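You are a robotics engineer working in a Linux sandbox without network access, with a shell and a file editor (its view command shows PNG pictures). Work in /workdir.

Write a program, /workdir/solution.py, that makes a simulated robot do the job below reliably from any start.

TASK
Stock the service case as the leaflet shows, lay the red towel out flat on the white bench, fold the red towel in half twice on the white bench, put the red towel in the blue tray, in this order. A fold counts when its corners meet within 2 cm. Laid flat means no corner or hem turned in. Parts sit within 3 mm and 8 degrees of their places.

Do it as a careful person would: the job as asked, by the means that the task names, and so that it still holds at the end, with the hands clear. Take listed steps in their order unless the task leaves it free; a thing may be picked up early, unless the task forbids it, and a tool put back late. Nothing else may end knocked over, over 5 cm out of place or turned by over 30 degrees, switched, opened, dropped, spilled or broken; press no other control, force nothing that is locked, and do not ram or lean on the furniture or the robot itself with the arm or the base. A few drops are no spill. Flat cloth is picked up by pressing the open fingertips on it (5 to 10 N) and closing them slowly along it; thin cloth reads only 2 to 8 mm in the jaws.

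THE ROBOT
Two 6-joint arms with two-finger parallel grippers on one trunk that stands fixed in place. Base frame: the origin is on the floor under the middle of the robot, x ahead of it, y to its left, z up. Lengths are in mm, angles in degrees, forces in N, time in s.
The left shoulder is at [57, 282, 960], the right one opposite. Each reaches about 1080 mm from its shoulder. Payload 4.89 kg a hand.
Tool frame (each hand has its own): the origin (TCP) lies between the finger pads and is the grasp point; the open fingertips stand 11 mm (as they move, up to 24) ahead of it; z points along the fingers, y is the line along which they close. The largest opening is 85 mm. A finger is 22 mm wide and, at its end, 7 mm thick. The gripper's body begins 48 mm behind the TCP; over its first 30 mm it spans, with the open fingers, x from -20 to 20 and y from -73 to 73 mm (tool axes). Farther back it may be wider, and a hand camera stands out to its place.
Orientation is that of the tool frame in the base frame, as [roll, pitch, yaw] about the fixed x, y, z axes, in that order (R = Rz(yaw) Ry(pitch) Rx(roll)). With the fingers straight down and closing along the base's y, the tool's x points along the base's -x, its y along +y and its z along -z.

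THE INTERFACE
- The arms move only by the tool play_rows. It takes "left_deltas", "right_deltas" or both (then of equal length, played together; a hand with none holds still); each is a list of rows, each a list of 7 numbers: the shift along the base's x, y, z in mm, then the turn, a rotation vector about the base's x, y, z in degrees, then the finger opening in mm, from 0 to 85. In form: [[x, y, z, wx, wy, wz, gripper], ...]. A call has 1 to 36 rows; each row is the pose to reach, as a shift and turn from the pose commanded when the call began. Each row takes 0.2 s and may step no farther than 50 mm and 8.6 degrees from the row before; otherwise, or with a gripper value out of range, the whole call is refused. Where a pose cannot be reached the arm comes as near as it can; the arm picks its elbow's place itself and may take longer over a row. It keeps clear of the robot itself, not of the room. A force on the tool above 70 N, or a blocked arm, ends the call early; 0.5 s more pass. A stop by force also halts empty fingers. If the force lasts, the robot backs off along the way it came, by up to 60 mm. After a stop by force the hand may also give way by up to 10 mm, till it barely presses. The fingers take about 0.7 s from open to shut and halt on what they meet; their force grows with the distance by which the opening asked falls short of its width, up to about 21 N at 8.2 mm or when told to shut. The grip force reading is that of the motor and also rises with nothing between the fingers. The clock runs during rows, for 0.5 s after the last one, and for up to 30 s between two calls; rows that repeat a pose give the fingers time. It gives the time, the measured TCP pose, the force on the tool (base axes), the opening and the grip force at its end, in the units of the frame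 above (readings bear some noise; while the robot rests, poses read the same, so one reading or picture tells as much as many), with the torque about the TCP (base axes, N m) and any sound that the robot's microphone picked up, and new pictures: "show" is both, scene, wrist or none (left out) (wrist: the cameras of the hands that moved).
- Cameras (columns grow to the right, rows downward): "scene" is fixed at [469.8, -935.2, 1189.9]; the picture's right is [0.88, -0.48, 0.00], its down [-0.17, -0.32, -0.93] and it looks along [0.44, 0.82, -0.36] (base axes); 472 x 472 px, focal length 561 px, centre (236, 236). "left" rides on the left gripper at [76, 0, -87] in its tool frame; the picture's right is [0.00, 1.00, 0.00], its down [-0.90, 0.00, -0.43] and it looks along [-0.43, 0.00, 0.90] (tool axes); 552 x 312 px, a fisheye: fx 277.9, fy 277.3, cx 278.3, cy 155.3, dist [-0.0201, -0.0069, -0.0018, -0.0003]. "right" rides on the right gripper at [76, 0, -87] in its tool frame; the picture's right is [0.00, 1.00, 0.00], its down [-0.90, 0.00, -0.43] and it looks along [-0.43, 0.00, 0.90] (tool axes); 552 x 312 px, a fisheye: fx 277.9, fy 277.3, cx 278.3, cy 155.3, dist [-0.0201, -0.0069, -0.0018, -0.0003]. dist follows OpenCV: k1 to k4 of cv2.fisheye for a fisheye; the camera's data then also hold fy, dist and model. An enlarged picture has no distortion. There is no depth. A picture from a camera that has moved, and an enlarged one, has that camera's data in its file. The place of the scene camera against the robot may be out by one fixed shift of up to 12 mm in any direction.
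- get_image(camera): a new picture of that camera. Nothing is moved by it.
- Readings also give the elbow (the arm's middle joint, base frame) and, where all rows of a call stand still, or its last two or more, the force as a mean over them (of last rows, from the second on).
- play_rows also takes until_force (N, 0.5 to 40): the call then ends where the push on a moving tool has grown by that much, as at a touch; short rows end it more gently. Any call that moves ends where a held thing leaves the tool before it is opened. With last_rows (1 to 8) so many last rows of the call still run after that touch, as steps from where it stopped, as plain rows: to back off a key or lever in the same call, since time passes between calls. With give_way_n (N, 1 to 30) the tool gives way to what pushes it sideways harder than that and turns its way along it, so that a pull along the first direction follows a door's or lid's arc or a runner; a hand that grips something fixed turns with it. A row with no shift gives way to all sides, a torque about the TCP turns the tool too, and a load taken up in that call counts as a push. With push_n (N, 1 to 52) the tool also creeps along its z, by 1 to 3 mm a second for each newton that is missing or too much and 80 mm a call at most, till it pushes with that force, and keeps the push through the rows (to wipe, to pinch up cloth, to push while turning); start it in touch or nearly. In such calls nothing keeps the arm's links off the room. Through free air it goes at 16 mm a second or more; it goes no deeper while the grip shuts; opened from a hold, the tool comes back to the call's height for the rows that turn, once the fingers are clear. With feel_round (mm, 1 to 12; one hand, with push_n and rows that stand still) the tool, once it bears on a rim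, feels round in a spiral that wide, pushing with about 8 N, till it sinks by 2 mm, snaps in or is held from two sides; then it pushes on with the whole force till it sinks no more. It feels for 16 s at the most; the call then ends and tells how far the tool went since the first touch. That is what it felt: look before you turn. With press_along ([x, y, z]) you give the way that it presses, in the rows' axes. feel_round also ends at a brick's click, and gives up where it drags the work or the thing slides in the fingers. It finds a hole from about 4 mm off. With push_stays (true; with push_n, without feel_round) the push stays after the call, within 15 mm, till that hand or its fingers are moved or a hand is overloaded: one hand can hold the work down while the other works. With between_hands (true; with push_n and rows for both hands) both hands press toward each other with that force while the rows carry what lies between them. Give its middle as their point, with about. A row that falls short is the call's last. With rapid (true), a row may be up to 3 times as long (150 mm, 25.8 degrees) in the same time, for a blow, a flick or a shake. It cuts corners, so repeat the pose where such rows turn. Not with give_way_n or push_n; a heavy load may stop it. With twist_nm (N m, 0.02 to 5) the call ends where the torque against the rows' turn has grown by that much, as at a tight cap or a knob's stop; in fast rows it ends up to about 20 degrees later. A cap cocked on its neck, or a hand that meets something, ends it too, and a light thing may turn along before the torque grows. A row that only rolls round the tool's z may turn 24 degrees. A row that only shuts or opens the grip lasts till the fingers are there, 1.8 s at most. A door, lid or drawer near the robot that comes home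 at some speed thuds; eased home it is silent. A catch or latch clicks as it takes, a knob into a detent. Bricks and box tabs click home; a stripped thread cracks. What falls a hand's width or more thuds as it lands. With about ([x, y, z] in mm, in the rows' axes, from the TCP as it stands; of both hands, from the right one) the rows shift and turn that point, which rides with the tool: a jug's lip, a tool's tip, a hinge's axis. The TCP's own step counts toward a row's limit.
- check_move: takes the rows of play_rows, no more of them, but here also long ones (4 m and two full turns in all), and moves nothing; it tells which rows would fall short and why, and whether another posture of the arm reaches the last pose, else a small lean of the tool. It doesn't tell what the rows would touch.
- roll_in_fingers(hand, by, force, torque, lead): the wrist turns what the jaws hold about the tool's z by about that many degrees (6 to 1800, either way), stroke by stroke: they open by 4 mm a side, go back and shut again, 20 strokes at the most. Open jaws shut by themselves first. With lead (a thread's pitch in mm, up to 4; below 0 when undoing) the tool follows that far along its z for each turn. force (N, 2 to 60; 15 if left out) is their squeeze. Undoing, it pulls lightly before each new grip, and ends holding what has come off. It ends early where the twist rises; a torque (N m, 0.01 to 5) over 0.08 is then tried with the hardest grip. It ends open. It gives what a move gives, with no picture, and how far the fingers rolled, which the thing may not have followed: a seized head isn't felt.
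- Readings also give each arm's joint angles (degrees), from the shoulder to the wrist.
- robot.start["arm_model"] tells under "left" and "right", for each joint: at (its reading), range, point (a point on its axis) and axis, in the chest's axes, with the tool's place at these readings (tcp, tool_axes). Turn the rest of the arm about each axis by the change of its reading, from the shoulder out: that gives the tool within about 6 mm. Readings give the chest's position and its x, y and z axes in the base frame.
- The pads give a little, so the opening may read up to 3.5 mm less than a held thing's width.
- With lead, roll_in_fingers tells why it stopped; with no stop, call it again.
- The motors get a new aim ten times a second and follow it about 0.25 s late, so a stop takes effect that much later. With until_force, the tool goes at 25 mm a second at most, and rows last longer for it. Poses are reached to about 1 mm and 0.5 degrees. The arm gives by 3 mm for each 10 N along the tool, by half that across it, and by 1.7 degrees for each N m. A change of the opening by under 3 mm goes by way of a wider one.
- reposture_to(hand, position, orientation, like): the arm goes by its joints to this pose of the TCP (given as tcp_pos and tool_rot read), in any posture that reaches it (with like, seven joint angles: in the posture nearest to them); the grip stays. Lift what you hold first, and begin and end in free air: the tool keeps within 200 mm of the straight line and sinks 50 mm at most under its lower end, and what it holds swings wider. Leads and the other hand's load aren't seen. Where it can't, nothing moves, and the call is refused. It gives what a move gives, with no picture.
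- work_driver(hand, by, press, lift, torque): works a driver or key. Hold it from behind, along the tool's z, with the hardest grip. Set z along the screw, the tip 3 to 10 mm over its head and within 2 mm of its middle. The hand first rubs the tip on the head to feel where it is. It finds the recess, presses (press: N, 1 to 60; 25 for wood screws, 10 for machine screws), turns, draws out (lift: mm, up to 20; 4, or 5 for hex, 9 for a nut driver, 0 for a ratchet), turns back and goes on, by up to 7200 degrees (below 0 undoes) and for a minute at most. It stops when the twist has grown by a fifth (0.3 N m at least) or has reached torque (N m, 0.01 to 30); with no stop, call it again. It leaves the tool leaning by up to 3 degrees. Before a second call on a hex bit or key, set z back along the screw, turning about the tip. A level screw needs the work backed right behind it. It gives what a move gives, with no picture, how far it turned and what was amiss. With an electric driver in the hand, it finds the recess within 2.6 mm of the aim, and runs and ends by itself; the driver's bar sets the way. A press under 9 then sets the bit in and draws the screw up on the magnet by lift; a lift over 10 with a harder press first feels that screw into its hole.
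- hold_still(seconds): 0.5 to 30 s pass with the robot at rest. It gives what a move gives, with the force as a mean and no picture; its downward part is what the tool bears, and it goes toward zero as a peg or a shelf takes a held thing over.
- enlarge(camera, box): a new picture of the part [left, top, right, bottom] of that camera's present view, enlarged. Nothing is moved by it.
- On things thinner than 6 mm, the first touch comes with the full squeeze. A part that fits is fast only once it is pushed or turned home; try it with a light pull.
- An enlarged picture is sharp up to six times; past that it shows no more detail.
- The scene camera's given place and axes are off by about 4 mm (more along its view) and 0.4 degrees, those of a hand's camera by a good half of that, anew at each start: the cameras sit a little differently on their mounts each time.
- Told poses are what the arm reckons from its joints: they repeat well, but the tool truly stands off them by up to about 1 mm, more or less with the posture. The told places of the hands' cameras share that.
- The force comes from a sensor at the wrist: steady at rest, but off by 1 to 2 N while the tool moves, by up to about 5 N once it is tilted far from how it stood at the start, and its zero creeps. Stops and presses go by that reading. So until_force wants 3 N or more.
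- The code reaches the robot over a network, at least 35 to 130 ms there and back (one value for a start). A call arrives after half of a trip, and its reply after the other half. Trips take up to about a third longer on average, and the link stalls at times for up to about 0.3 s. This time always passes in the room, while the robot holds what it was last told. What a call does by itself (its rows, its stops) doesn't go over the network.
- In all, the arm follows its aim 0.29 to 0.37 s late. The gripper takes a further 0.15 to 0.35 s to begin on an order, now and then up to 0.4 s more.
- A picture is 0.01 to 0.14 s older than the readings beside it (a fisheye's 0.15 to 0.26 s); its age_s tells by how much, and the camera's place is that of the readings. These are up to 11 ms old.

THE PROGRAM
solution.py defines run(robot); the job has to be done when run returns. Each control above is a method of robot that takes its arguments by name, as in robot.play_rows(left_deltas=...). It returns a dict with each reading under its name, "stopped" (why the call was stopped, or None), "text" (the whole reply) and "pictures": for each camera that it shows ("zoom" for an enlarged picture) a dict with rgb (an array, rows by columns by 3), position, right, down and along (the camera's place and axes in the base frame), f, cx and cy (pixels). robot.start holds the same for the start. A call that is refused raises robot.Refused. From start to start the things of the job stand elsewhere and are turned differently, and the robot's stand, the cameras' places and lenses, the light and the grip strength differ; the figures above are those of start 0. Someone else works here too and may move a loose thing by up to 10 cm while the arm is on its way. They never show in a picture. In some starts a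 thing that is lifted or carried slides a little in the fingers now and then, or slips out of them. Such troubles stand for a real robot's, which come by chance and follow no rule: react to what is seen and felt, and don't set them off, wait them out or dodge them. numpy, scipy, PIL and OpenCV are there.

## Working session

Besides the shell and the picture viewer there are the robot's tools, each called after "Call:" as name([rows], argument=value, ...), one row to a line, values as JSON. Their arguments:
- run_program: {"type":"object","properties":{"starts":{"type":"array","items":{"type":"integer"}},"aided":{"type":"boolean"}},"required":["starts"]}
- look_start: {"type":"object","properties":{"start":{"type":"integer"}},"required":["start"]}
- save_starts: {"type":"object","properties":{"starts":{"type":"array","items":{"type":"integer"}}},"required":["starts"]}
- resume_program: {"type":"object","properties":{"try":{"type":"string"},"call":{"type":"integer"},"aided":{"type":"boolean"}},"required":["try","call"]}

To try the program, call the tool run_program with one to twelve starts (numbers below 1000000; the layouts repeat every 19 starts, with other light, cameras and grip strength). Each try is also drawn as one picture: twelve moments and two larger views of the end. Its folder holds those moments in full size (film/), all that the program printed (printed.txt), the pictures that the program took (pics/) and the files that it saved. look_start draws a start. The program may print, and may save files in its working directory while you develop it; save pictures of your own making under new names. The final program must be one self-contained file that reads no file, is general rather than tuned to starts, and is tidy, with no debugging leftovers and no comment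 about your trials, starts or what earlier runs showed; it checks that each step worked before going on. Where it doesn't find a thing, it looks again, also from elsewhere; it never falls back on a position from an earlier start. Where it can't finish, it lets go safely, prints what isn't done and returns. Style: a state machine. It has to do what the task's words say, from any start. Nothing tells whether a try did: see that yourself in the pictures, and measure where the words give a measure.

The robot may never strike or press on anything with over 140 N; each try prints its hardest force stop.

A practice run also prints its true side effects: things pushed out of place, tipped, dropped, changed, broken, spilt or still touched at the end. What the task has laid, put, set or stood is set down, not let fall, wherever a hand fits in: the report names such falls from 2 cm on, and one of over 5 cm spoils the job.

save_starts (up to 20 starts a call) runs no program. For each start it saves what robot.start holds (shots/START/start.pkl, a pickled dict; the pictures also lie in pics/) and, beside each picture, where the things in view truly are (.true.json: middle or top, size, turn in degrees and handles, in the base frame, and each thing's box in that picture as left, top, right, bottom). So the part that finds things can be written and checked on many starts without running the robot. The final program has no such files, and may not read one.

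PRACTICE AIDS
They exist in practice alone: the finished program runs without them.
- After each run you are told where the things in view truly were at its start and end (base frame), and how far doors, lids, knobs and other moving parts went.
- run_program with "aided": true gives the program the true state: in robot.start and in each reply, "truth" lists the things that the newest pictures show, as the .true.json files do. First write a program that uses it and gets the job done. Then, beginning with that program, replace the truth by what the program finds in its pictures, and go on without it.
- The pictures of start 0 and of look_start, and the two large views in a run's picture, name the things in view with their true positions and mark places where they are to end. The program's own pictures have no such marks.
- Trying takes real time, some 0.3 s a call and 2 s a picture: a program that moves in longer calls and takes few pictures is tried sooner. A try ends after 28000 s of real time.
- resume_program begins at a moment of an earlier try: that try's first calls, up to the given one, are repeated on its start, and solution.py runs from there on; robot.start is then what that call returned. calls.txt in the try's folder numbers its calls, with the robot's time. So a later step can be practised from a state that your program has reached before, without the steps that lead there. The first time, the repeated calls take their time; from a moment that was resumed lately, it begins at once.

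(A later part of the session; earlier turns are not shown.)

Call:
run_program(starts=[180,181,182,183,184,185,186,187,188,191,195,208])

```text
start 180: the program ran to its end; ended at 1098 s after 564 calls; force stops 0; side effects: none; picture: runs/090_start180/film.png
truly, at the start (base frame, mm): service case middle [943.0, -306.0, 756.0], turned -176.0 degrees; belt carton middle [771.0, -352.0, 775.0], turned 62.0 degrees; rod oil bottle middle [727.0, -432.0, 778.0], turned 155.0 degrees; swab tube middle [797.0, -77.0, 781.0], turned -86.0 degrees; spare feed motor middle [841.0, -148.0, 769.0], turned 9.0 degrees; grease pot middle [895.0, -75.0, 758.0], turned -32.0 degrees; fuse carton middle [898.0, -449.0, 760.0], turned 147.0 degrees; flanged idler middle [713.0, -326.0, 749.0], turned -35.0 degrees; idler spring middle [763.0, -257.0, 761.0], turned 126.0 degrees; small tape roll middle [725.0, -167.0, 749.0], turned 172.0 degrees; red towel middle [756.0, 342.0, 759.0], its own corners [[718.0, 364.0, 741.0], [703.0, 218.0, 751.0], [777.0, 236.0, 753.0], [855.0, 437.0, 741.0]], 31% lying open; white bench top [945.0, 50.0, 740.0], turned -90.0 degrees; blue tray top [1051.0, 266.0, 744.0], turned -107.0 degrees; spring stand middle [655.0, -375.0, 749.0], turned 0.0 degrees
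truly, at the end (base frame, mm): service case middle [943.0, -306.0, 756.0], turned -176.0 degrees; belt carton middle [1010.0, -348.0, 780.0], turned 4.0 degrees; rod oil bottle middle [947.0, -353.0, 783.0], turned 152.0 degrees; swab tube middle [882.0, -357.0, 786.0], turned -110.0 degrees; spare feed motor middle [1007.0, -301.0, 774.0], turned -49.0 degrees; grease pot middle [944.0, -305.0, 763.0], turned -176.0 degrees; fuse carton middle [879.0, -310.0, 765.0], turned 3.0 degrees; flanged idler middle [1005.0, -254.0, 766.0], turned -72.0 degrees; idler spring middle [940.0, -258.0, 766.0], turned 88.0 degrees; small tape roll middle [877.0, -262.0, 766.0], turned 63.0 degrees; red towel middle [1044.0, 271.0, 748.0], its own corners [[1001.0, 373.0, 750.0], [1002.0, 370.0, 745.0], [1003.0, 373.0, 756.0], [1003.0, 375.0, 755.0]], 27% lying open; white bench top [945.0, 50.0, 740.0], turned -90.0 degrees; blue tray top [1051.0, 266.0, 744.0], turned -107.0 degrees; spring stand middle [655.0, -375.0, 749.0], turned 0.0 degrees
The job is done.

start 181: the program ran to its end; ended at 1676 s after 776 calls; force stops 0; side effects: none; picture: runs/090_start181/film.png
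truly, at the start (base frame, mm): service case middle [878.0, -457.0, 756.0], turned -15.0 degrees; belt carton middle [663.0, -156.0, 775.0], turned -17.0 degrees; rod oil bottle middle [748.0, -247.0, 778.0], turned 64.0 degrees; swab tube middle [804.0, -201.0, 781.0], turned -86.0 degrees; spare feed motor middle [643.0, -261.0, 769.0], turned -118.0 degrees; grease pot middle [762.0, -144.0, 758.0], turned -87.0 degrees; fuse carton middle [934.0, -203.0, 760.0], turned 6.0 degrees; flanged idler middle [892.0, -121.0, 749.0], turned 37.0 degrees; idler spring middle [687.0, -416.0, 761.0], turned 125.0 degrees; small tape roll middle [672.0, -343.0, 749.0], turned -76.0 degrees; red towel middle [755.0, 332.0, 760.0], its own corners [[727.0, 345.0, 741.0], [709.0, 214.0, 741.0], [752.0, 252.0, 777.0], [826.0, 439.0, 741.0]], 30% lying open; white bench top [945.0, -50.0, 740.0], turned -90.0 degrees; blue tray top [1102.0, 252.0, 744.0], turned -58.0 degrees; spring stand middle [655.0, -475.0, 749.0], turned 0.0 degrees
truly, at the end (base frame, mm): service case middle [878.0, -457.0, 756.0], turned -15.0 degrees; belt carton middle [827.0, -395.0, 780.0], turned -15.0 degrees; rod oil bottle middle [889.0, -411.0, 783.0], turned 49.0 degrees; swab tube middle [951.0, -428.0, 786.0], turned -113.0 degrees; spare feed motor middle [816.0, -441.0, 774.0], turned -67.0 degrees; grease pot middle [877.0, -456.0, 763.0], turned 166.0 degrees; fuse carton middle [939.0, -473.0, 765.0], turned -15.0 degrees; flanged idler middle [804.0, -487.0, 766.0], turned -55.0 degrees; idler spring middle [866.0, -503.0, 766.0], turned 77.0 degrees; small tape roll middle [928.0, -519.0, 766.0], turned -141.0 degrees; red towel middle [1094.0, 248.0, 748.0], its own corners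 [[986.0, 268.0, 762.0], [984.0, 268.0, 754.0], [993.0, 286.0, 751.0], [995.0, 286.0, 749.0]], 27% lying open; white bench top [945.0, -50.0, 740.0], turned -90.0 degrees; blue tray top [1103.0, 249.0, 744.0], turned -58.0 degrees; spring stand middle [655.0, -475.0, 749.0], turned 0.0 degrees
The job is done.

start 182: the program ran to its end; ended at 904 s after 494 calls; force stops 0; side effects: none; picture: runs/090_start182/film.png
truly, at the start (base frame, mm): service case middle [928.0, -350.0, 756.0], turned -67.0 degrees; belt carton middle [689.0, -427.0, 775.0], turned -10.0 degrees; rod oil bottle middle [862.0, -645.0, 778.0], turned -120.0 degrees; swab tube middle [783.0, -355.0, 781.0], turned -78.0 degrees; spare feed motor middle [690.0, -362.0, 769.0], turned 6.0 degrees; grease pot middle [675.0, -258.0, 758.0], turned -176.0 degrees; fuse carton middle [963.0, -558.0, 760.0], turned 84.0 degrees; flanged idler middle [829.0, -556.0, 749.0], turned -10.0 degrees; idler spring middle [727.0, -179.0, 761.0], turned -46.0 degrees; small tape roll middle [753.0, -543.0, 749.0], turned 121.0 degrees; red towel middle [722.0, 265.0, 760.0], its own corners [[701.0, 274.0, 741.0], [651.0, 168.0, 742.0], [713.0, 186.0, 763.0], [831.0, 377.0, 741.0]], 28% lying open; white bench top [945.0, -100.0, 740.0], turned -90.0 degrees; blue tray top [973.0, 114.0, 744.0], turned -101.0 degrees; spring stand middle [655.0, -525.0, 749.0], turned 0.0 degrees
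truly, at the end (base frame, mm): service case middle [928.0, -350.0, 756.0], turned -67.0 degrees; belt carton middle [946.0, -273.0, 780.0], turned -67.0 degrees; rod oil bottle middle [971.0, -332.0, 783.0], turned -106.0 degrees; swab tube middle [996.0, -390.0, 786.0], turned -81.0 degrees; spare feed motor middle [903.0, -290.0, 774.0], turned 15.0 degrees; grease pot middle [928.0, -350.0, 763.0], turned 113.0 degrees; fuse carton middle [952.0, -409.0, 765.0], turned 113.0 degrees; flanged idler middle [860.0, -309.0, 766.0], turned 4.0 degrees; idler spring middle [884.0, -368.0, 766.0], turned -69.0 degrees; small tape roll middle [909.0, -427.0, 766.0], turned 144.0 degrees; red towel middle [972.0, 117.0, 748.0], its own corners [[920.0, 214.0, 752.0], [916.0, 215.0, 748.0], [920.0, 212.0, 747.0], [921.0, 215.0, 745.0]], 27% lying open; white bench top [945.0, -100.0, 740.0], turned -90.0 degrees; blue tray top [976.0, 113.0, 744.0], turned -101.0 degrees; spring stand middle [655.0, -525.0, 749.0], turned 0.0 degrees
The job is done.

start 183: the program ran to its end; ended at 781 s after 448 calls; force stops 0; side effects: none; picture: runs/090_start183/film.png
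truly, at the start (base frame, mm): service case middle [957.0, -478.0, 756.0], turned -85.0 degrees; belt carton middle [924.0, -320.0, 775.0], turned -69.0 degrees; rod oil bottle middle [809.0, -532.0, 778.0], turned -21.0 degrees; swab tube middle [815.0, -240.0, 781.0], turned -80.0 degrees; spare feed motor middle [919.0, -624.0, 769.0], turned 142.0 degrees; grease pot middle [800.0, -446.0, 758.0], turned 163.0 degrees; fuse carton middle [796.0, -189.0, 760.0], turned 20.0 degrees; flanged idler middle [653.0, -220.0, 749.0], turned 30.0 degrees; idler spring middle [645.0, -370.0, 761.0], turned 107.0 degrees; small tape roll middle [709.0, -404.0, 749.0], turned -169.0 degrees; red towel middle [746.0, 271.0, 759.0], its own corners [[718.0, 309.0, 742.0], [683.0, 166.0, 741.0], [751.0, 178.0, 763.0], [823.0, 382.0, 741.0]], 28% lying open; white bench top [945.0, -100.0, 740.0], turned -90.0 degrees; blue tray top [1062.0, 197.0, 744.0], turned -109.0 degrees; spring stand middle [655.0, -525.0, 749.0], turned 0.0 degrees
truly, at the end (base frame, mm): service case middle [957.0, -478.0, 756.0], turned -85.0 degrees; belt carton middle [998.0, -409.0, 780.0], turned -85.0 degrees; rod oil bottle middle [1003.0, -473.0, 783.0], turned -24.0 degrees; swab tube middle [1008.0, -538.0, 786.0], turned -100.0 degrees; spare feed motor middle [952.0, -414.0, 774.0], turned 146.0 degrees; grease pot middle [956.0, -477.0, 763.0], turned 95.0 degrees; fuse carton middle [961.0, -542.0, 765.0], turned 95.0 degrees; flanged idler middle [904.0, -418.0, 766.0], turned 28.0 degrees; idler spring middle [910.0, -481.0, 766.0], turned 99.0 degrees; small tape roll middle [915.0, -545.0, 766.0], turned -174.0 degrees; red towel middle [1059.0, 202.0, 747.0], its own corners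 [[1021.0, 306.0, 754.0], [1019.0, 306.0, 749.0], [1019.0, 304.0, 746.0], [1024.0, 307.0, 745.0]], 27% lying open; white bench top [945.0, -100.0, 740.0], turned -90.0 degrees; blue tray top [1064.0, 197.0, 744.0], turned -109.0 degrees; spring stand middle [655.0, -525.0, 749.0], turned 0.0 degrees
The job is done.

start 184: the program ran to its end; ended at 1729 s after 847 calls; force stops 0; side effects: none; picture: runs/090_start184/film.png
truly, at the start (base frame, mm): service case middle [938.0, -231.0, 756.0], turned 175.0 degrees; belt carton middle [738.0, -261.0, 775.0], turned 21.0 degrees; rod oil bottle middle [747.0, -359.0, 778.0], turned 102.0 degrees; swab tube middle [785.0, -204.0, 781.0], turned -109.0 degrees; spare feed motor middle [772.0, -409.0, 769.0], turned 79.0 degrees; grease pot middle [704.0, -170.0, 758.0], turned 46.0 degrees; fuse carton middle [659.0, -233.0, 760.0], turned -47.0 degrees; flanged idler middle [774.0, -150.0, 749.0], turned -97.0 degrees; idler spring middle [877.0, -410.0, 761.0], turned 27.0 degrees; small tape roll middle [885.0, -16.0, 749.0], turned 82.0 degrees; red towel middle [761.0, 425.0, 759.0], its own corners [[731.0, 444.0, 741.0], [691.0, 308.0, 744.0], [769.0, 327.0, 755.0], [871.0, 511.0, 741.0]], 28% lying open; white bench top [945.0, 50.0, 740.0], turned -90.0 degrees; blue tray top [1051.0, 384.0, 744.0], turned -76.0 degrees; spring stand middle [655.0, -375.0, 749.0], turned 0.0 degrees
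truly, at the end (base frame, mm): service case middle [938.0, -232.0, 756.0], turned 175.0 degrees; belt carton middle [997.0, -284.0, 780.0], turned -6.0 degrees; rod oil bottle middle [934.0, -279.0, 783.0], turned 105.0 degrees; swab tube middle [870.0, -272.0, 786.0], turned -113.0 degrees; spare feed motor middle [1002.0, -238.0, 774.0], turned 32.0 degrees; grease pot middle [938.0, -231.0, 763.0], turned -5.0 degrees; fuse carton middle [874.0, -226.0, 765.0], turned -5.0 degrees; flanged idler middle [1006.0, -191.0, 766.0], turned -148.0 degrees; idler spring middle [942.0, -185.0, 766.0], turned 95.0 degrees; small tape roll middle [878.0, -179.0, 766.0], turned 158.0 degrees; red towel middle [1043.0, 388.0, 748.0], its own corners [[955.0, 450.0, 755.0], [952.0, 446.0, 748.0], [952.0, 454.0, 747.0], [954.0, 453.0, 745.0]], 27% lying open; white bench top [945.0, 50.0, 740.0], turned -90.0 degrees; blue tray top [1052.0, 386.0, 744.0], turned -75.0 degrees; spring stand middle [655.0, -375.0, 749.0], turned 0.0 degrees
fill_tray: a layer of the folded towel was not in the fingers
The job is done.

start 185: the program ran to its end; ended at 932 s after 497 calls; force stops 0; side effects: none; picture: runs/090_start185/film.png
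truly, at the start (base frame, mm): service case middle [929.0, -284.0, 756.0], turned -91.0 degrees; belt carton middle [803.0, -151.0, 775.0], turned -15.0 degrees; rod oil bottle middle [789.0, -206.0, 778.0], turned 101.0 degrees; swab tube middle [737.0, -308.0, 781.0], turned -105.0 degrees; spare feed motor middle [702.0, -564.0, 769.0], turned 155.0 degrees; grease pot middle [875.0, -438.0, 758.0], turned -4.0 degrees; fuse carton middle [676.0, -395.0, 760.0], turned 117.0 degrees; flanged idler middle [676.0, -248.0, 749.0], turned -27.0 degrees; idler spring middle [782.0, -299.0, 761.0], turned -39.0 degrees; small tape roll middle [934.0, -508.0, 749.0], turned 74.0 degrees; red towel middle [739.0, 311.0, 759.0], its own corners [[713.0, 345.0, 741.0], [654.0, 223.0, 742.0], [705.0, 237.0, 770.0], [871.0, 393.0, 743.0]], 29% lying open; white bench top [945.0, -50.0, 740.0], turned -90.0 degrees; blue tray top [1068.0, 282.0, 744.0], turned -109.0 degrees; spring stand middle [655.0, -475.0, 749.0], turned 0.0 degrees
truly, at the end (base frame, mm): service case middle [929.0, -284.0, 756.0], turned -91.0 degrees; belt carton middle [977.0, -220.0, 780.0], turned -91.0 degrees; rod oil bottle middle [976.0, -284.0, 783.0], turned 46.0 degrees; swab tube middle [975.0, -348.0, 786.0], turned -98.0 degrees; spare feed motor middle [930.0, -220.0, 774.0], turned -179.0 degrees; grease pot middle [929.0, -283.0, 763.0], turned 89.0 degrees; fuse carton middle [928.0, -348.0, 765.0], turned 90.0 degrees; flanged idler middle [883.0, -220.0, 766.0], turned -32.0 degrees; idler spring middle [882.0, -283.0, 766.0], turned -40.0 degrees; small tape roll middle [882.0, -348.0, 766.0], turned 76.0 degrees; red towel middle [1065.0, 288.0, 748.0], its own corners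 [[1025.0, 391.0, 747.0], [1027.0, 391.0, 745.0], [1026.0, 391.0, 751.0], [1022.0, 393.0, 748.0]], 27% lying open; white bench top [945.0, -50.0, 740.0], turned -90.0 degrees; blue tray top [1068.0, 283.0, 744.0], turned -108.0 degrees; spring stand middle [655.0, -475.0, 749.0], turned 0.0 degrees
The job is done.

start 186: the program ran to its end; ended at 776 s after 457 calls; force stops 0; side effects: none; picture: runs/090_start186/film.png
truly, at the start (base frame, mm): service case middle [936.0, -394.0, 756.0], turned -74.0 degrees; belt carton middle [713.0, -537.0, 775.0], turned -42.0 degrees; rod oil bottle middle [884.0, -598.0, 778.0], turned -21.0 degrees; swab tube middle [675.0, -182.0, 781.0], turned -125.0 degrees; spare feed motor middle [706.0, -409.0, 769.0], turned 94.0 degrees; grease pot middle [865.0, -114.0, 758.0], turned 122.0 degrees; fuse carton middle [774.0, -367.0, 760.0], turned 157.0 degrees; flanged idler middle [643.0, -251.0, 749.0], turned 111.0 degrees; idler spring middle [786.0, -463.0, 761.0], turned 88.0 degrees; small tape roll middle [782.0, -235.0, 749.0], turned 49.0 degrees; red towel middle [740.0, 305.0, 761.0], its own corners [[712.0, 347.0, 742.0], [677.0, 198.0, 742.0], [728.0, 224.0, 777.0], [815.0, 407.0, 741.0]], 29% lying open; white bench top [945.0, -50.0, 740.0], turned -90.0 degrees; blue tray top [1011.0, 193.0, 744.0], turned -83.0 degrees; spring stand middle [655.0, -475.0, 749.0], turned 0.0 degrees
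truly, at the end (base frame, mm): service case middle [936.0, -394.0, 756.0], turned -74.0 degrees; belt carton middle [964.0, -319.0, 780.0], turned -74.0 degrees; rod oil bottle middle [981.0, -382.0, 783.0], turned -11.0 degrees; swab tube middle [999.0, -443.0, 786.0], turned -142.0 degrees; spare feed motor middle [920.0, -332.0, 774.0], turned 104.0 degrees; grease pot middle [936.0, -394.0, 763.0], turned 106.0 degrees; fuse carton middle [954.0, -456.0, 765.0], turned 106.0 degrees; flanged idler middle [874.0, -345.0, 766.0], turned 91.0 degrees; idler spring middle [891.0, -407.0, 766.0], turned 92.0 degrees; small tape roll middle [909.0, -469.0, 766.0], turned 50.0 degrees; red towel middle [1006.0, 195.0, 747.0], its own corners [[927.0, 272.0, 752.0], [924.0, 271.0, 748.0], [926.0, 271.0, 746.0], [927.0, 273.0, 745.0]], 26% lying open; white bench top [945.0, -50.0, 740.0], turned -90.0 degrees; blue tray top [1010.0, 194.0, 744.0], turned -83.0 degrees; spring stand middle [655.0, -475.0, 749.0], turned 0.0 degrees
The job is done.

start 187: the program ran to its end; ended at 864 s after 505 calls; force stops 0; side effects: none; picture: runs/090_start187/film.png
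truly, at the start (base frame, mm): service case middle [923.0, -286.0, 756.0], turned -83.0 degrees; belt carton middle [708.0, -219.0, 775.0], turned 175.0 degrees; rod oil bottle middle [791.0, -100.0, 778.0], turned -31.0 degrees; swab tube middle [786.0, -208.0, 781.0], turned -82.0 degrees; spare feed motor middle [716.0, -395.0, 769.0], turned 15.0 degrees; grease pot middle [626.0, -232.0, 758.0], turned -100.0 degrees; fuse carton middle [689.0, -34.0, 760.0], turned 87.0 degrees; flanged idler middle [745.0, -332.0, 749.0], turned -168.0 degrees; idler spring middle [679.0, -319.0, 761.0], turned 150.0 degrees; small tape roll middle [676.0, -469.0, 749.0], turned -177.0 degrees; red towel middle [728.0, 368.0, 759.0], its own corners [[705.0, 397.0, 741.0], [667.0, 264.0, 741.0], [725.0, 264.0, 766.0], [825.0, 468.0, 741.0]], 29% lying open; white bench top [945.0, 50.0, 740.0], turned -90.0 degrees; blue tray top [1088.0, 272.0, 744.0], turned -67.0 degrees; spring stand middle [655.0, -375.0, 749.0], turned 0.0 degrees
truly, at the end (base frame, mm): service case middle [923.0, -286.0, 756.0], turned -83.0 degrees; belt carton middle [961.0, -217.0, 780.0], turned 97.0 degrees; rod oil bottle middle [970.0, -281.0, 783.0], turned -72.0 degrees; swab tube middle [977.0, -344.0, 786.0], turned -90.0 degrees; spare feed motor middle [916.0, -223.0, 774.0], turned 21.0 degrees; grease pot middle [923.0, -286.0, 763.0], turned -83.0 degrees; fuse carton middle [930.0, -350.0, 765.0], turned 97.0 degrees; flanged idler middle [868.0, -229.0, 766.0], turned -138.0 degrees; idler spring middle [876.0, -292.0, 766.0], turned 151.0 degrees; small tape roll middle [884.0, -356.0, 766.0], turned -167.0 degrees; red towel middle [1086.0, 273.0, 748.0], its own corners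 [[990.0, 321.0, 747.0], [988.0, 326.0, 745.0], [987.0, 325.0, 752.0], [986.0, 324.0, 747.0]], 27% lying open; white bench top [945.0, 50.0, 740.0], turned -90.0 degrees; blue tray top [1092.0, 273.0, 744.0], turned -67.0 degrees; spring stand middle [655.0, -375.0, 749.0], turned 0.0 degrees
take_part: stopped in row 4 (right hand): the held thing left the tool; the commanded pose is now the measured one
The job is done.

start 188: the program ran to its end; ended at 832 s after 501 calls; force stops 0; side effects: none; picture: runs/090_start188/film.png
truly, at the start (base frame, mm): service case middle [955.0, -374.0, 756.0], turned -101.0 degrees; belt carton middle [786.0, -503.0, 775.0], turned -17.0 degrees; rod oil bottle middle [762.0, -413.0, 778.0], turned -63.0 degrees; swab tube middle [793.0, -68.0, 781.0], turned -91.0 degrees; spare feed motor middle [669.0, -207.0, 769.0], turned 44.0 degrees; grease pot middle [793.0, -266.0, 758.0], turned 50.0 degrees; fuse carton middle [693.0, -465.0, 760.0], turned 85.0 degrees; flanged idler middle [643.0, -20.0, 749.0], turned -179.0 degrees; idler spring middle [723.0, -325.0, 761.0], turned -132.0 degrees; small tape roll middle [882.0, -148.0, 749.0], turned -46.0 degrees; red towel middle [723.0, 400.0, 761.0], its own corners [[694.0, 444.0, 741.0], [657.0, 298.0, 741.0], [725.0, 301.0, 761.0], [804.0, 511.0, 741.0]], 27% lying open; white bench top [945.0, 50.0, 740.0], turned -90.0 degrees; blue tray top [1040.0, 411.0, 744.0], turned -105.0 degrees; spring stand middle [655.0, -375.0, 749.0], turned 0.0 degrees
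truly, at the end (base frame, mm): service case middle [955.0, -374.0, 756.0], turned -101.0 degrees; belt carton middle [1014.0, -320.0, 780.0], turned 79.0 degrees; rod oil bottle middle [1001.0, -383.0, 783.0], turned -77.0 degrees; swab tube middle [989.0, -447.0, 786.0], turned -120.0 degrees; spare feed motor middle [967.0, -312.0, 774.0], turned 37.0 degrees; grease pot middle [955.0, -374.0, 763.0], turned 79.0 degrees; fuse carton middle [943.0, -437.0, 765.0], turned 79.0 degrees; flanged idler middle [921.0, -302.0, 766.0], turned 147.0 degrees; idler spring middle [908.0, -365.0, 766.0], turned -137.0 degrees; small tape roll middle [896.0, -428.0, 766.0], turned -76.0 degrees; red towel middle [1032.0, 415.0, 748.0], its own corners [[986.0, 513.0, 747.0], [985.0, 517.0, 745.0], [986.0, 516.0, 751.0], [982.0, 514.0, 748.0]], 26% lying open; white bench top [945.0, 50.0, 740.0], turned -90.0 degrees; blue tray top [1038.0, 411.0, 744.0], turned -105.0 degrees; spring stand middle [655.0, -375.0, 749.0], turned 0.0 degrees
The job is done.

start 191: the program ran to its end; ended at 2756 s after 1211 calls; force stops 0; side effects: none; picture: runs/090_start191/film.png
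truly, at the start (base frame, mm): service case middle [914.0, -401.0, 756.0], turned 98.0 degrees; belt carton middle [660.0, -487.0, 775.0], turned -102.0 degrees; rod oil bottle middle [696.0, -93.0, 778.0], turned 159.0 degrees; swab tube middle [813.0, -169.0, 781.0], turned -68.0 degrees; spare feed motor middle [883.0, -123.0, 769.0], turned -146.0 degrees; grease pot middle [774.0, -358.0, 758.0], turned -99.0 degrees; fuse carton middle [648.0, -161.0, 760.0], turned 15.0 degrees; flanged idler middle [754.0, -468.0, 749.0], turned -153.0 degrees; idler spring middle [725.0, -166.0, 761.0], turned 46.0 degrees; small tape roll middle [713.0, -272.0, 749.0], turned 177.0 degrees; red towel middle [751.0, 323.0, 760.0], its own corners [[713.0, 338.0, 741.0], [693.0, 201.0, 742.0], [776.0, 234.0, 776.0], [816.0, 439.0, 741.0]], 34% lying open; white bench top [945.0, 50.0, 740.0], turned -90.0 degrees; blue tray top [1107.0, 302.0, 744.0], turned -85.0 degrees; spring stand middle [655.0, -375.0, 749.0], turned 0.0 degrees
truly, at the end (base frame, mm): service case middle [914.0, -401.0, 756.0], turned 98.0 degrees; belt carton middle [876.0, -472.0, 780.0], turned -82.0 degrees; rod oil bottle middle [867.0, -408.0, 783.0], turned 120.0 degrees; swab tube middle [858.0, -345.0, 786.0], turned -89.0 degrees; spare feed motor middle [924.0, -465.0, 774.0], turned -165.0 degrees; grease pot middle [915.0, -402.0, 763.0], turned -81.0 degrees; fuse carton middle [905.0, -338.0, 765.0], turned 98.0 degrees; flanged idler middle [970.0, -458.0, 766.0], turned -138.0 degrees; idler spring middle [960.0, -395.0, 766.0], turned 31.0 degrees; small tape roll middle [951.0, -331.0, 766.0], turned -147.0 degrees; red towel middle [761.0, 62.0, 749.0], its own corners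 [[787.0, 262.0, 761.0], [757.0, 21.0, 744.0], [784.0, -158.0, 760.0], [760.0, 109.0, 741.0]], 33% lying open; white bench top [945.0, 50.0, 740.0], turned -90.0 degrees; blue tray top [1107.0, 302.0, 744.0], turned -85.0 degrees; spring stand middle [655.0, -375.0, 749.0], turned 0.0 degrees
take_far_corner: the right hand did not get where it was sent
take_far_corner: the pinch caught too little cloth
take_far_corner: the pinch caught too little cloth
take_far_corner: the pinch caught too little cloth
Not done: laying the towel out flat; the first fold; the second fold; putting the towel in the tray; sliding the tray back to its place

start 195: the program ran to its end; ended at 1083 s after 581 calls; force stops 0; side effects: none; picture: runs/090_start195/film.png
truly, at the start (base frame, mm): service case middle [927.0, -224.0, 756.0], turned 4.0 degrees; belt carton middle [738.0, -247.0, 775.0], turned -77.0 degrees; rod oil bottle middle [764.0, -6.0, 778.0], turned -99.0 degrees; swab tube middle [741.0, -93.0, 781.0], turned -95.0 degrees; spare feed motor middle [729.0, 106.0, 769.0], turned 139.0 degrees; grease pot middle [930.0, -44.0, 758.0], turned 55.0 degrees; fuse carton middle [670.0, -86.0, 760.0], turned 8.0 degrees; flanged idler middle [654.0, -216.0, 749.0], turned 178.0 degrees; idler spring middle [818.0, -359.0, 761.0], turned 37.0 degrees; small tape roll middle [700.0, -362.0, 749.0], turned 107.0 degrees; red towel middle [752.0, 443.0, 758.0], its own corners [[726.0, 466.0, 741.0], [698.0, 340.0, 741.0], [761.0, 384.0, 756.0], [822.0, 563.0, 741.0]], 28% lying open; white bench top [945.0, 150.0, 740.0], turned -90.0 degrees; blue tray top [1109.0, 449.0, 744.0], turned -84.0 degrees; spring stand middle [655.0, -275.0,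 749.0], turned 0.0 degrees
truly, at the end (base frame, mm): service case middle [927.0, -224.0, 756.0], turned 4.0 degrees; belt carton middle [859.0, -181.0, 780.0], turned 4.0 degrees; rod oil bottle middle [923.0, -176.0, 783.0], turned -113.0 degrees; swab tube middle [988.0, -172.0, 786.0], turned -88.0 degrees; spare feed motor middle [863.0, -228.0, 774.0], turned -169.0 degrees; grease pot middle [926.0, -223.0, 763.0], turned 4.0 degrees; fuse carton middle [991.0, -219.0, 765.0], turned 4.0 degrees; flanged idler middle [866.0, -275.0, 766.0], turned 118.0 degrees; idler spring middle [930.0, -270.0, 766.0], turned 4.0 degrees; small tape roll middle [994.0, -266.0, 766.0], turned 177.0 degrees; red towel middle [1101.0, 447.0, 748.0], its own corners [[1024.0, 525.0, 745.0], [1021.0, 525.0, 747.0], [1020.0, 526.0, 750.0], [1025.0, 524.0, 758.0]], 27% lying open; white bench top [945.0, 150.0, 740.0], turned -90.0 degrees; blue tray top [1108.0, 447.0, 744.0], turned -84.0 degrees; spring stand middle [655.0, -275.0, 749.0], turned 0.0 degrees
The job is done.

start 208: the program ran to its end; ended at 951 s after 519 calls; force stops 0; side effects: none; picture: runs/090_start208/film.png
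truly, at the start (base frame, mm): service case middle [896.0, -84.0, 756.0], turned 91.0 degrees; belt carton middle [864.0, -272.0, 775.0], turned -15.0 degrees; rod oil bottle middle [962.0, -305.0, 778.0], turned -171.0 degrees; swab tube middle [769.0, -190.0, 781.0], turned -91.0 degrees; spare feed motor middle [775.0, -353.0, 769.0], turned 47.0 degrees; grease pot middle [771.0, -136.0, 758.0], turned -134.0 degrees; fuse carton middle [763.0, -261.0, 760.0], turned -62.0 degrees; flanged idler middle [652.0, -115.0, 749.0], turned 36.0 degrees; idler spring middle [670.0, -16.0, 761.0], turned 138.0 degrees; small tape roll middle [691.0, -220.0, 749.0], turned -59.0 degrees; red towel middle [749.0, 323.0, 762.0], its own corners [[725.0, 361.0, 741.0], [669.0, 236.0, 741.0], [712.0, 235.0, 773.0], [846.0, 418.0, 741.0]], 27% lying open; white bench top [945.0, 50.0, 740.0], turned -90.0 degrees; blue tray top [1003.0, 287.0, 744.0], turned -76.0 degrees; spring stand middle [655.0, -375.0, 749.0], turned 0.0 degrees
truly, at the end (base frame, mm): service case middle [896.0, -84.0, 756.0], turned 91.0 degrees; belt carton middle [850.0, -149.0, 780.0], turned 91.0 degrees; rod oil bottle middle [848.0, -85.0, 783.0], turned -146.0 degrees; swab tube middle [847.0, -21.0, 786.0], turned -126.0 degrees; spare feed motor middle [897.0, -148.0, 774.0], turned 66.0 degrees; grease pot middle [895.0, -84.0, 763.0], turned -89.0 degrees; fuse carton middle [894.0, -21.0, 765.0], turned -89.0 degrees; flanged idler middle [944.0, -147.0, 766.0], turned 27.0 degrees; idler spring middle [942.0, -84.0, 766.0], turned 125.0 degrees; small tape roll middle [942.0, -20.0, 766.0], turned -56.0 degrees; red towel middle [1000.0, 289.0, 748.0], its own corners [[921.0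, 359.0, 747.0], [919.0, 359.0, 745.0], [909.0, 358.0, 750.0], [906.0, 357.0, 749.0]], 26% lying open; white bench top [945.0, 50.0, 740.0], turned -90.0 degrees; blue tray top [1003.0, 288.0, 744.0], turned -76.0 degrees; spring stand middle [655.0, -375.0, 749.0], turned 0.0 degrees
The job is done.
```

```bash
cd /workdir; ls; wc -l solution.py src/*; ls runs 2>/dev/null | tail -20; ls -d *090* */*090* 2>/dev/null | head -20
```

```text
dev
pics
runs
shots
solution.py
src
start0
v
  2320 solution.py
    86 src/10_geometry.py
   241 src/20_robot.py
   235 src/30_shapes.py
   233 src/40_vision.py
   151 src/50_finding.py
   173 src/55_scene.py
   323 src/60_stocking.py
   158 src/70_outline.py
   128 src/80_towel.py
   153 src/82_spreading.py
   159 src/84_folding.py
    68 src/86_tray.py
   256 src/90_job.py
  4684 total
088_start173
088_start174
088_start175
088_start176
088_start177
088_start178
088_start179
088_start189
090_start180
090_start181
090_start182
090_start183
090_start184
090_start185
090_start186
090_start187
090_start188
090_start191
090_start195
090_start208
runs/090_start180
runs/090_start181
runs/090_start182
runs/090_start183
runs/090_start184
runs/090_start185
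runs/090_start186
runs/090_start187
runs/090_start188
runs/090_start191
runs/090_start195
runs/090_start208
```

```bash
cd /workdir; cat runs/090_start191/printed.txt | head -80; echo ------; cat runs/090_start181/printed.txt | head -60; cat dev/looks2.py; cat dev/o2.py
```

```text
take_far_corner: the right hand did not get where it was sent
take_far_corner: the pinch caught too little cloth
take_far_corner: the pinch caught too little cloth
take_far_corner: the pinch caught too little cloth
Not done: laying the towel out flat; the first fold; the second fold; putting the towel in the tray; sliding the tray back to its place
------
The job is done.
import cv2,glob,numpy as np,sys,json,os
d=glob.glob('/workdir/runs/'+sys.argv[1]+'*')[0]
F=sorted(glob.glob(d+'/pics/*zoom.png'),key=lambda f:int(os.path.basename(f).split('_')[0]))
T={int(l.split()[0]):l.split()[1] for l in open(d+'/calls.txt') if l[0].isdigit()}
ims=[]; last=-9; s=int(sys.argv[2]); t0=float(sys.argv[4]) if len(sys.argv)>4 else 0; t1=float(sys.argv[5]) if len(sys.argv)>5 else 1e9
for f in F:
    j=json.load(open(f[:-3]+'json')); n=int(os.path.basename(f).split('_')[0]); p=np.array(j['position']); p=p*1000 if abs(p).max()<10 else p
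    if p[2]>1230 and p[0]<560:
        if n!=last+1 and t0<float(T.get(n,0))<t1:
            im=cv2.imread(f); y0=p[1]-190
            X,Y=np.meshgrid(np.linspace(1050,550,s*2),np.linspace(y0+250,y0-250,s*2),indexing='ij'); P=np.stack([X,Y,X*0+742],-1)-p
            z=P@j['along']; u=P@j['right']/z*j['f']+j['cx']; v=P@j['down']/z*j['f']+j['cy']
            o=cv2.resize(cv2.remap(im,np.float32(u),np.float32(v),1),(s,s),interpolation=cv2.INTER_AREA); cv2.putText(o,'%d %s'%(n,T.get(n,'')[:-2]),(2,12),0,.4,(255,0,0)); ims.append(o)
        last=n
c=int(sys.argv[3]); ims+=[ims[0]*0]*(-len(ims)%c)
cv2.imwrite('/workdir/v/m.png',np.vstack([np.hstack(ims[i:i+c]) for i in range(0,len(ims),c)])); print(len(ims))
import sys,json,glob,os
exec(open('/workdir/dev/final_v5.py').read())
np.set_printoptions(precision=1,suppress=True)
d=glob.glob('/workdir/runs/'+sys.argv[1]+'*')[0]; ims=[]
for n in map(int,sys.argv[2].split(',')):
    cov=[]
    for k in (n,n+1):
        f=d+'/pics/%03d_zoom.png'%k; j=json.load(open(f[:-3]+'json')); p=np.array(j['position']); p=p*1000 if abs(p).max()<10 else p
        if k==n: plan=Plan(np.array([785,p[1]-190,742.]),np.array([250,300]),742.,1.0); y0=p[1]-190
        im=cv2.imread(f)
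        X,Y=np.meshgrid(535+np.arange(500.),y0-300+np.arange(600.),indexing='ij'); P=np.stack([X,Y,X*0+742],-1)-p
        z=P@j['along']; o=cv2.remap(im,np.float32(P@j['right']/z*j['f']+j['cx']),np.float32(P@j['down']/z*j['f']+j['cy']),1).astype(float)
        cov.append((o[...,2]>1.6*o[...,1])&(o[...,2]>40))
    c=plan.to_cells(np.array([535+10,y0-300+200.]))
    tr=(lambda a:a.T) if c[0]<c[1] else (lambda a:a)
    O=Outline(plan,[tr(c) for c in cov],tr(o[...,2]))
    print(n,O.area/1000,O.sides,O.bluntness(),np.array([O.dent(s) for s in range(4)]),O.skew(),[O.flaw(k) for k in range(3)])
    m=np.int_(O.middle-(535,y0-300)); o=np.pad(o,((100,100),(100,100),(0,0)))
    ims.append(np.uint8(o[m[0]-100:m[0]+300,m[1]-100:m[1]+300][::-1,::-1]))
cv2.imwrite('/workdir/v/m.png',np.hstack(ims))
```

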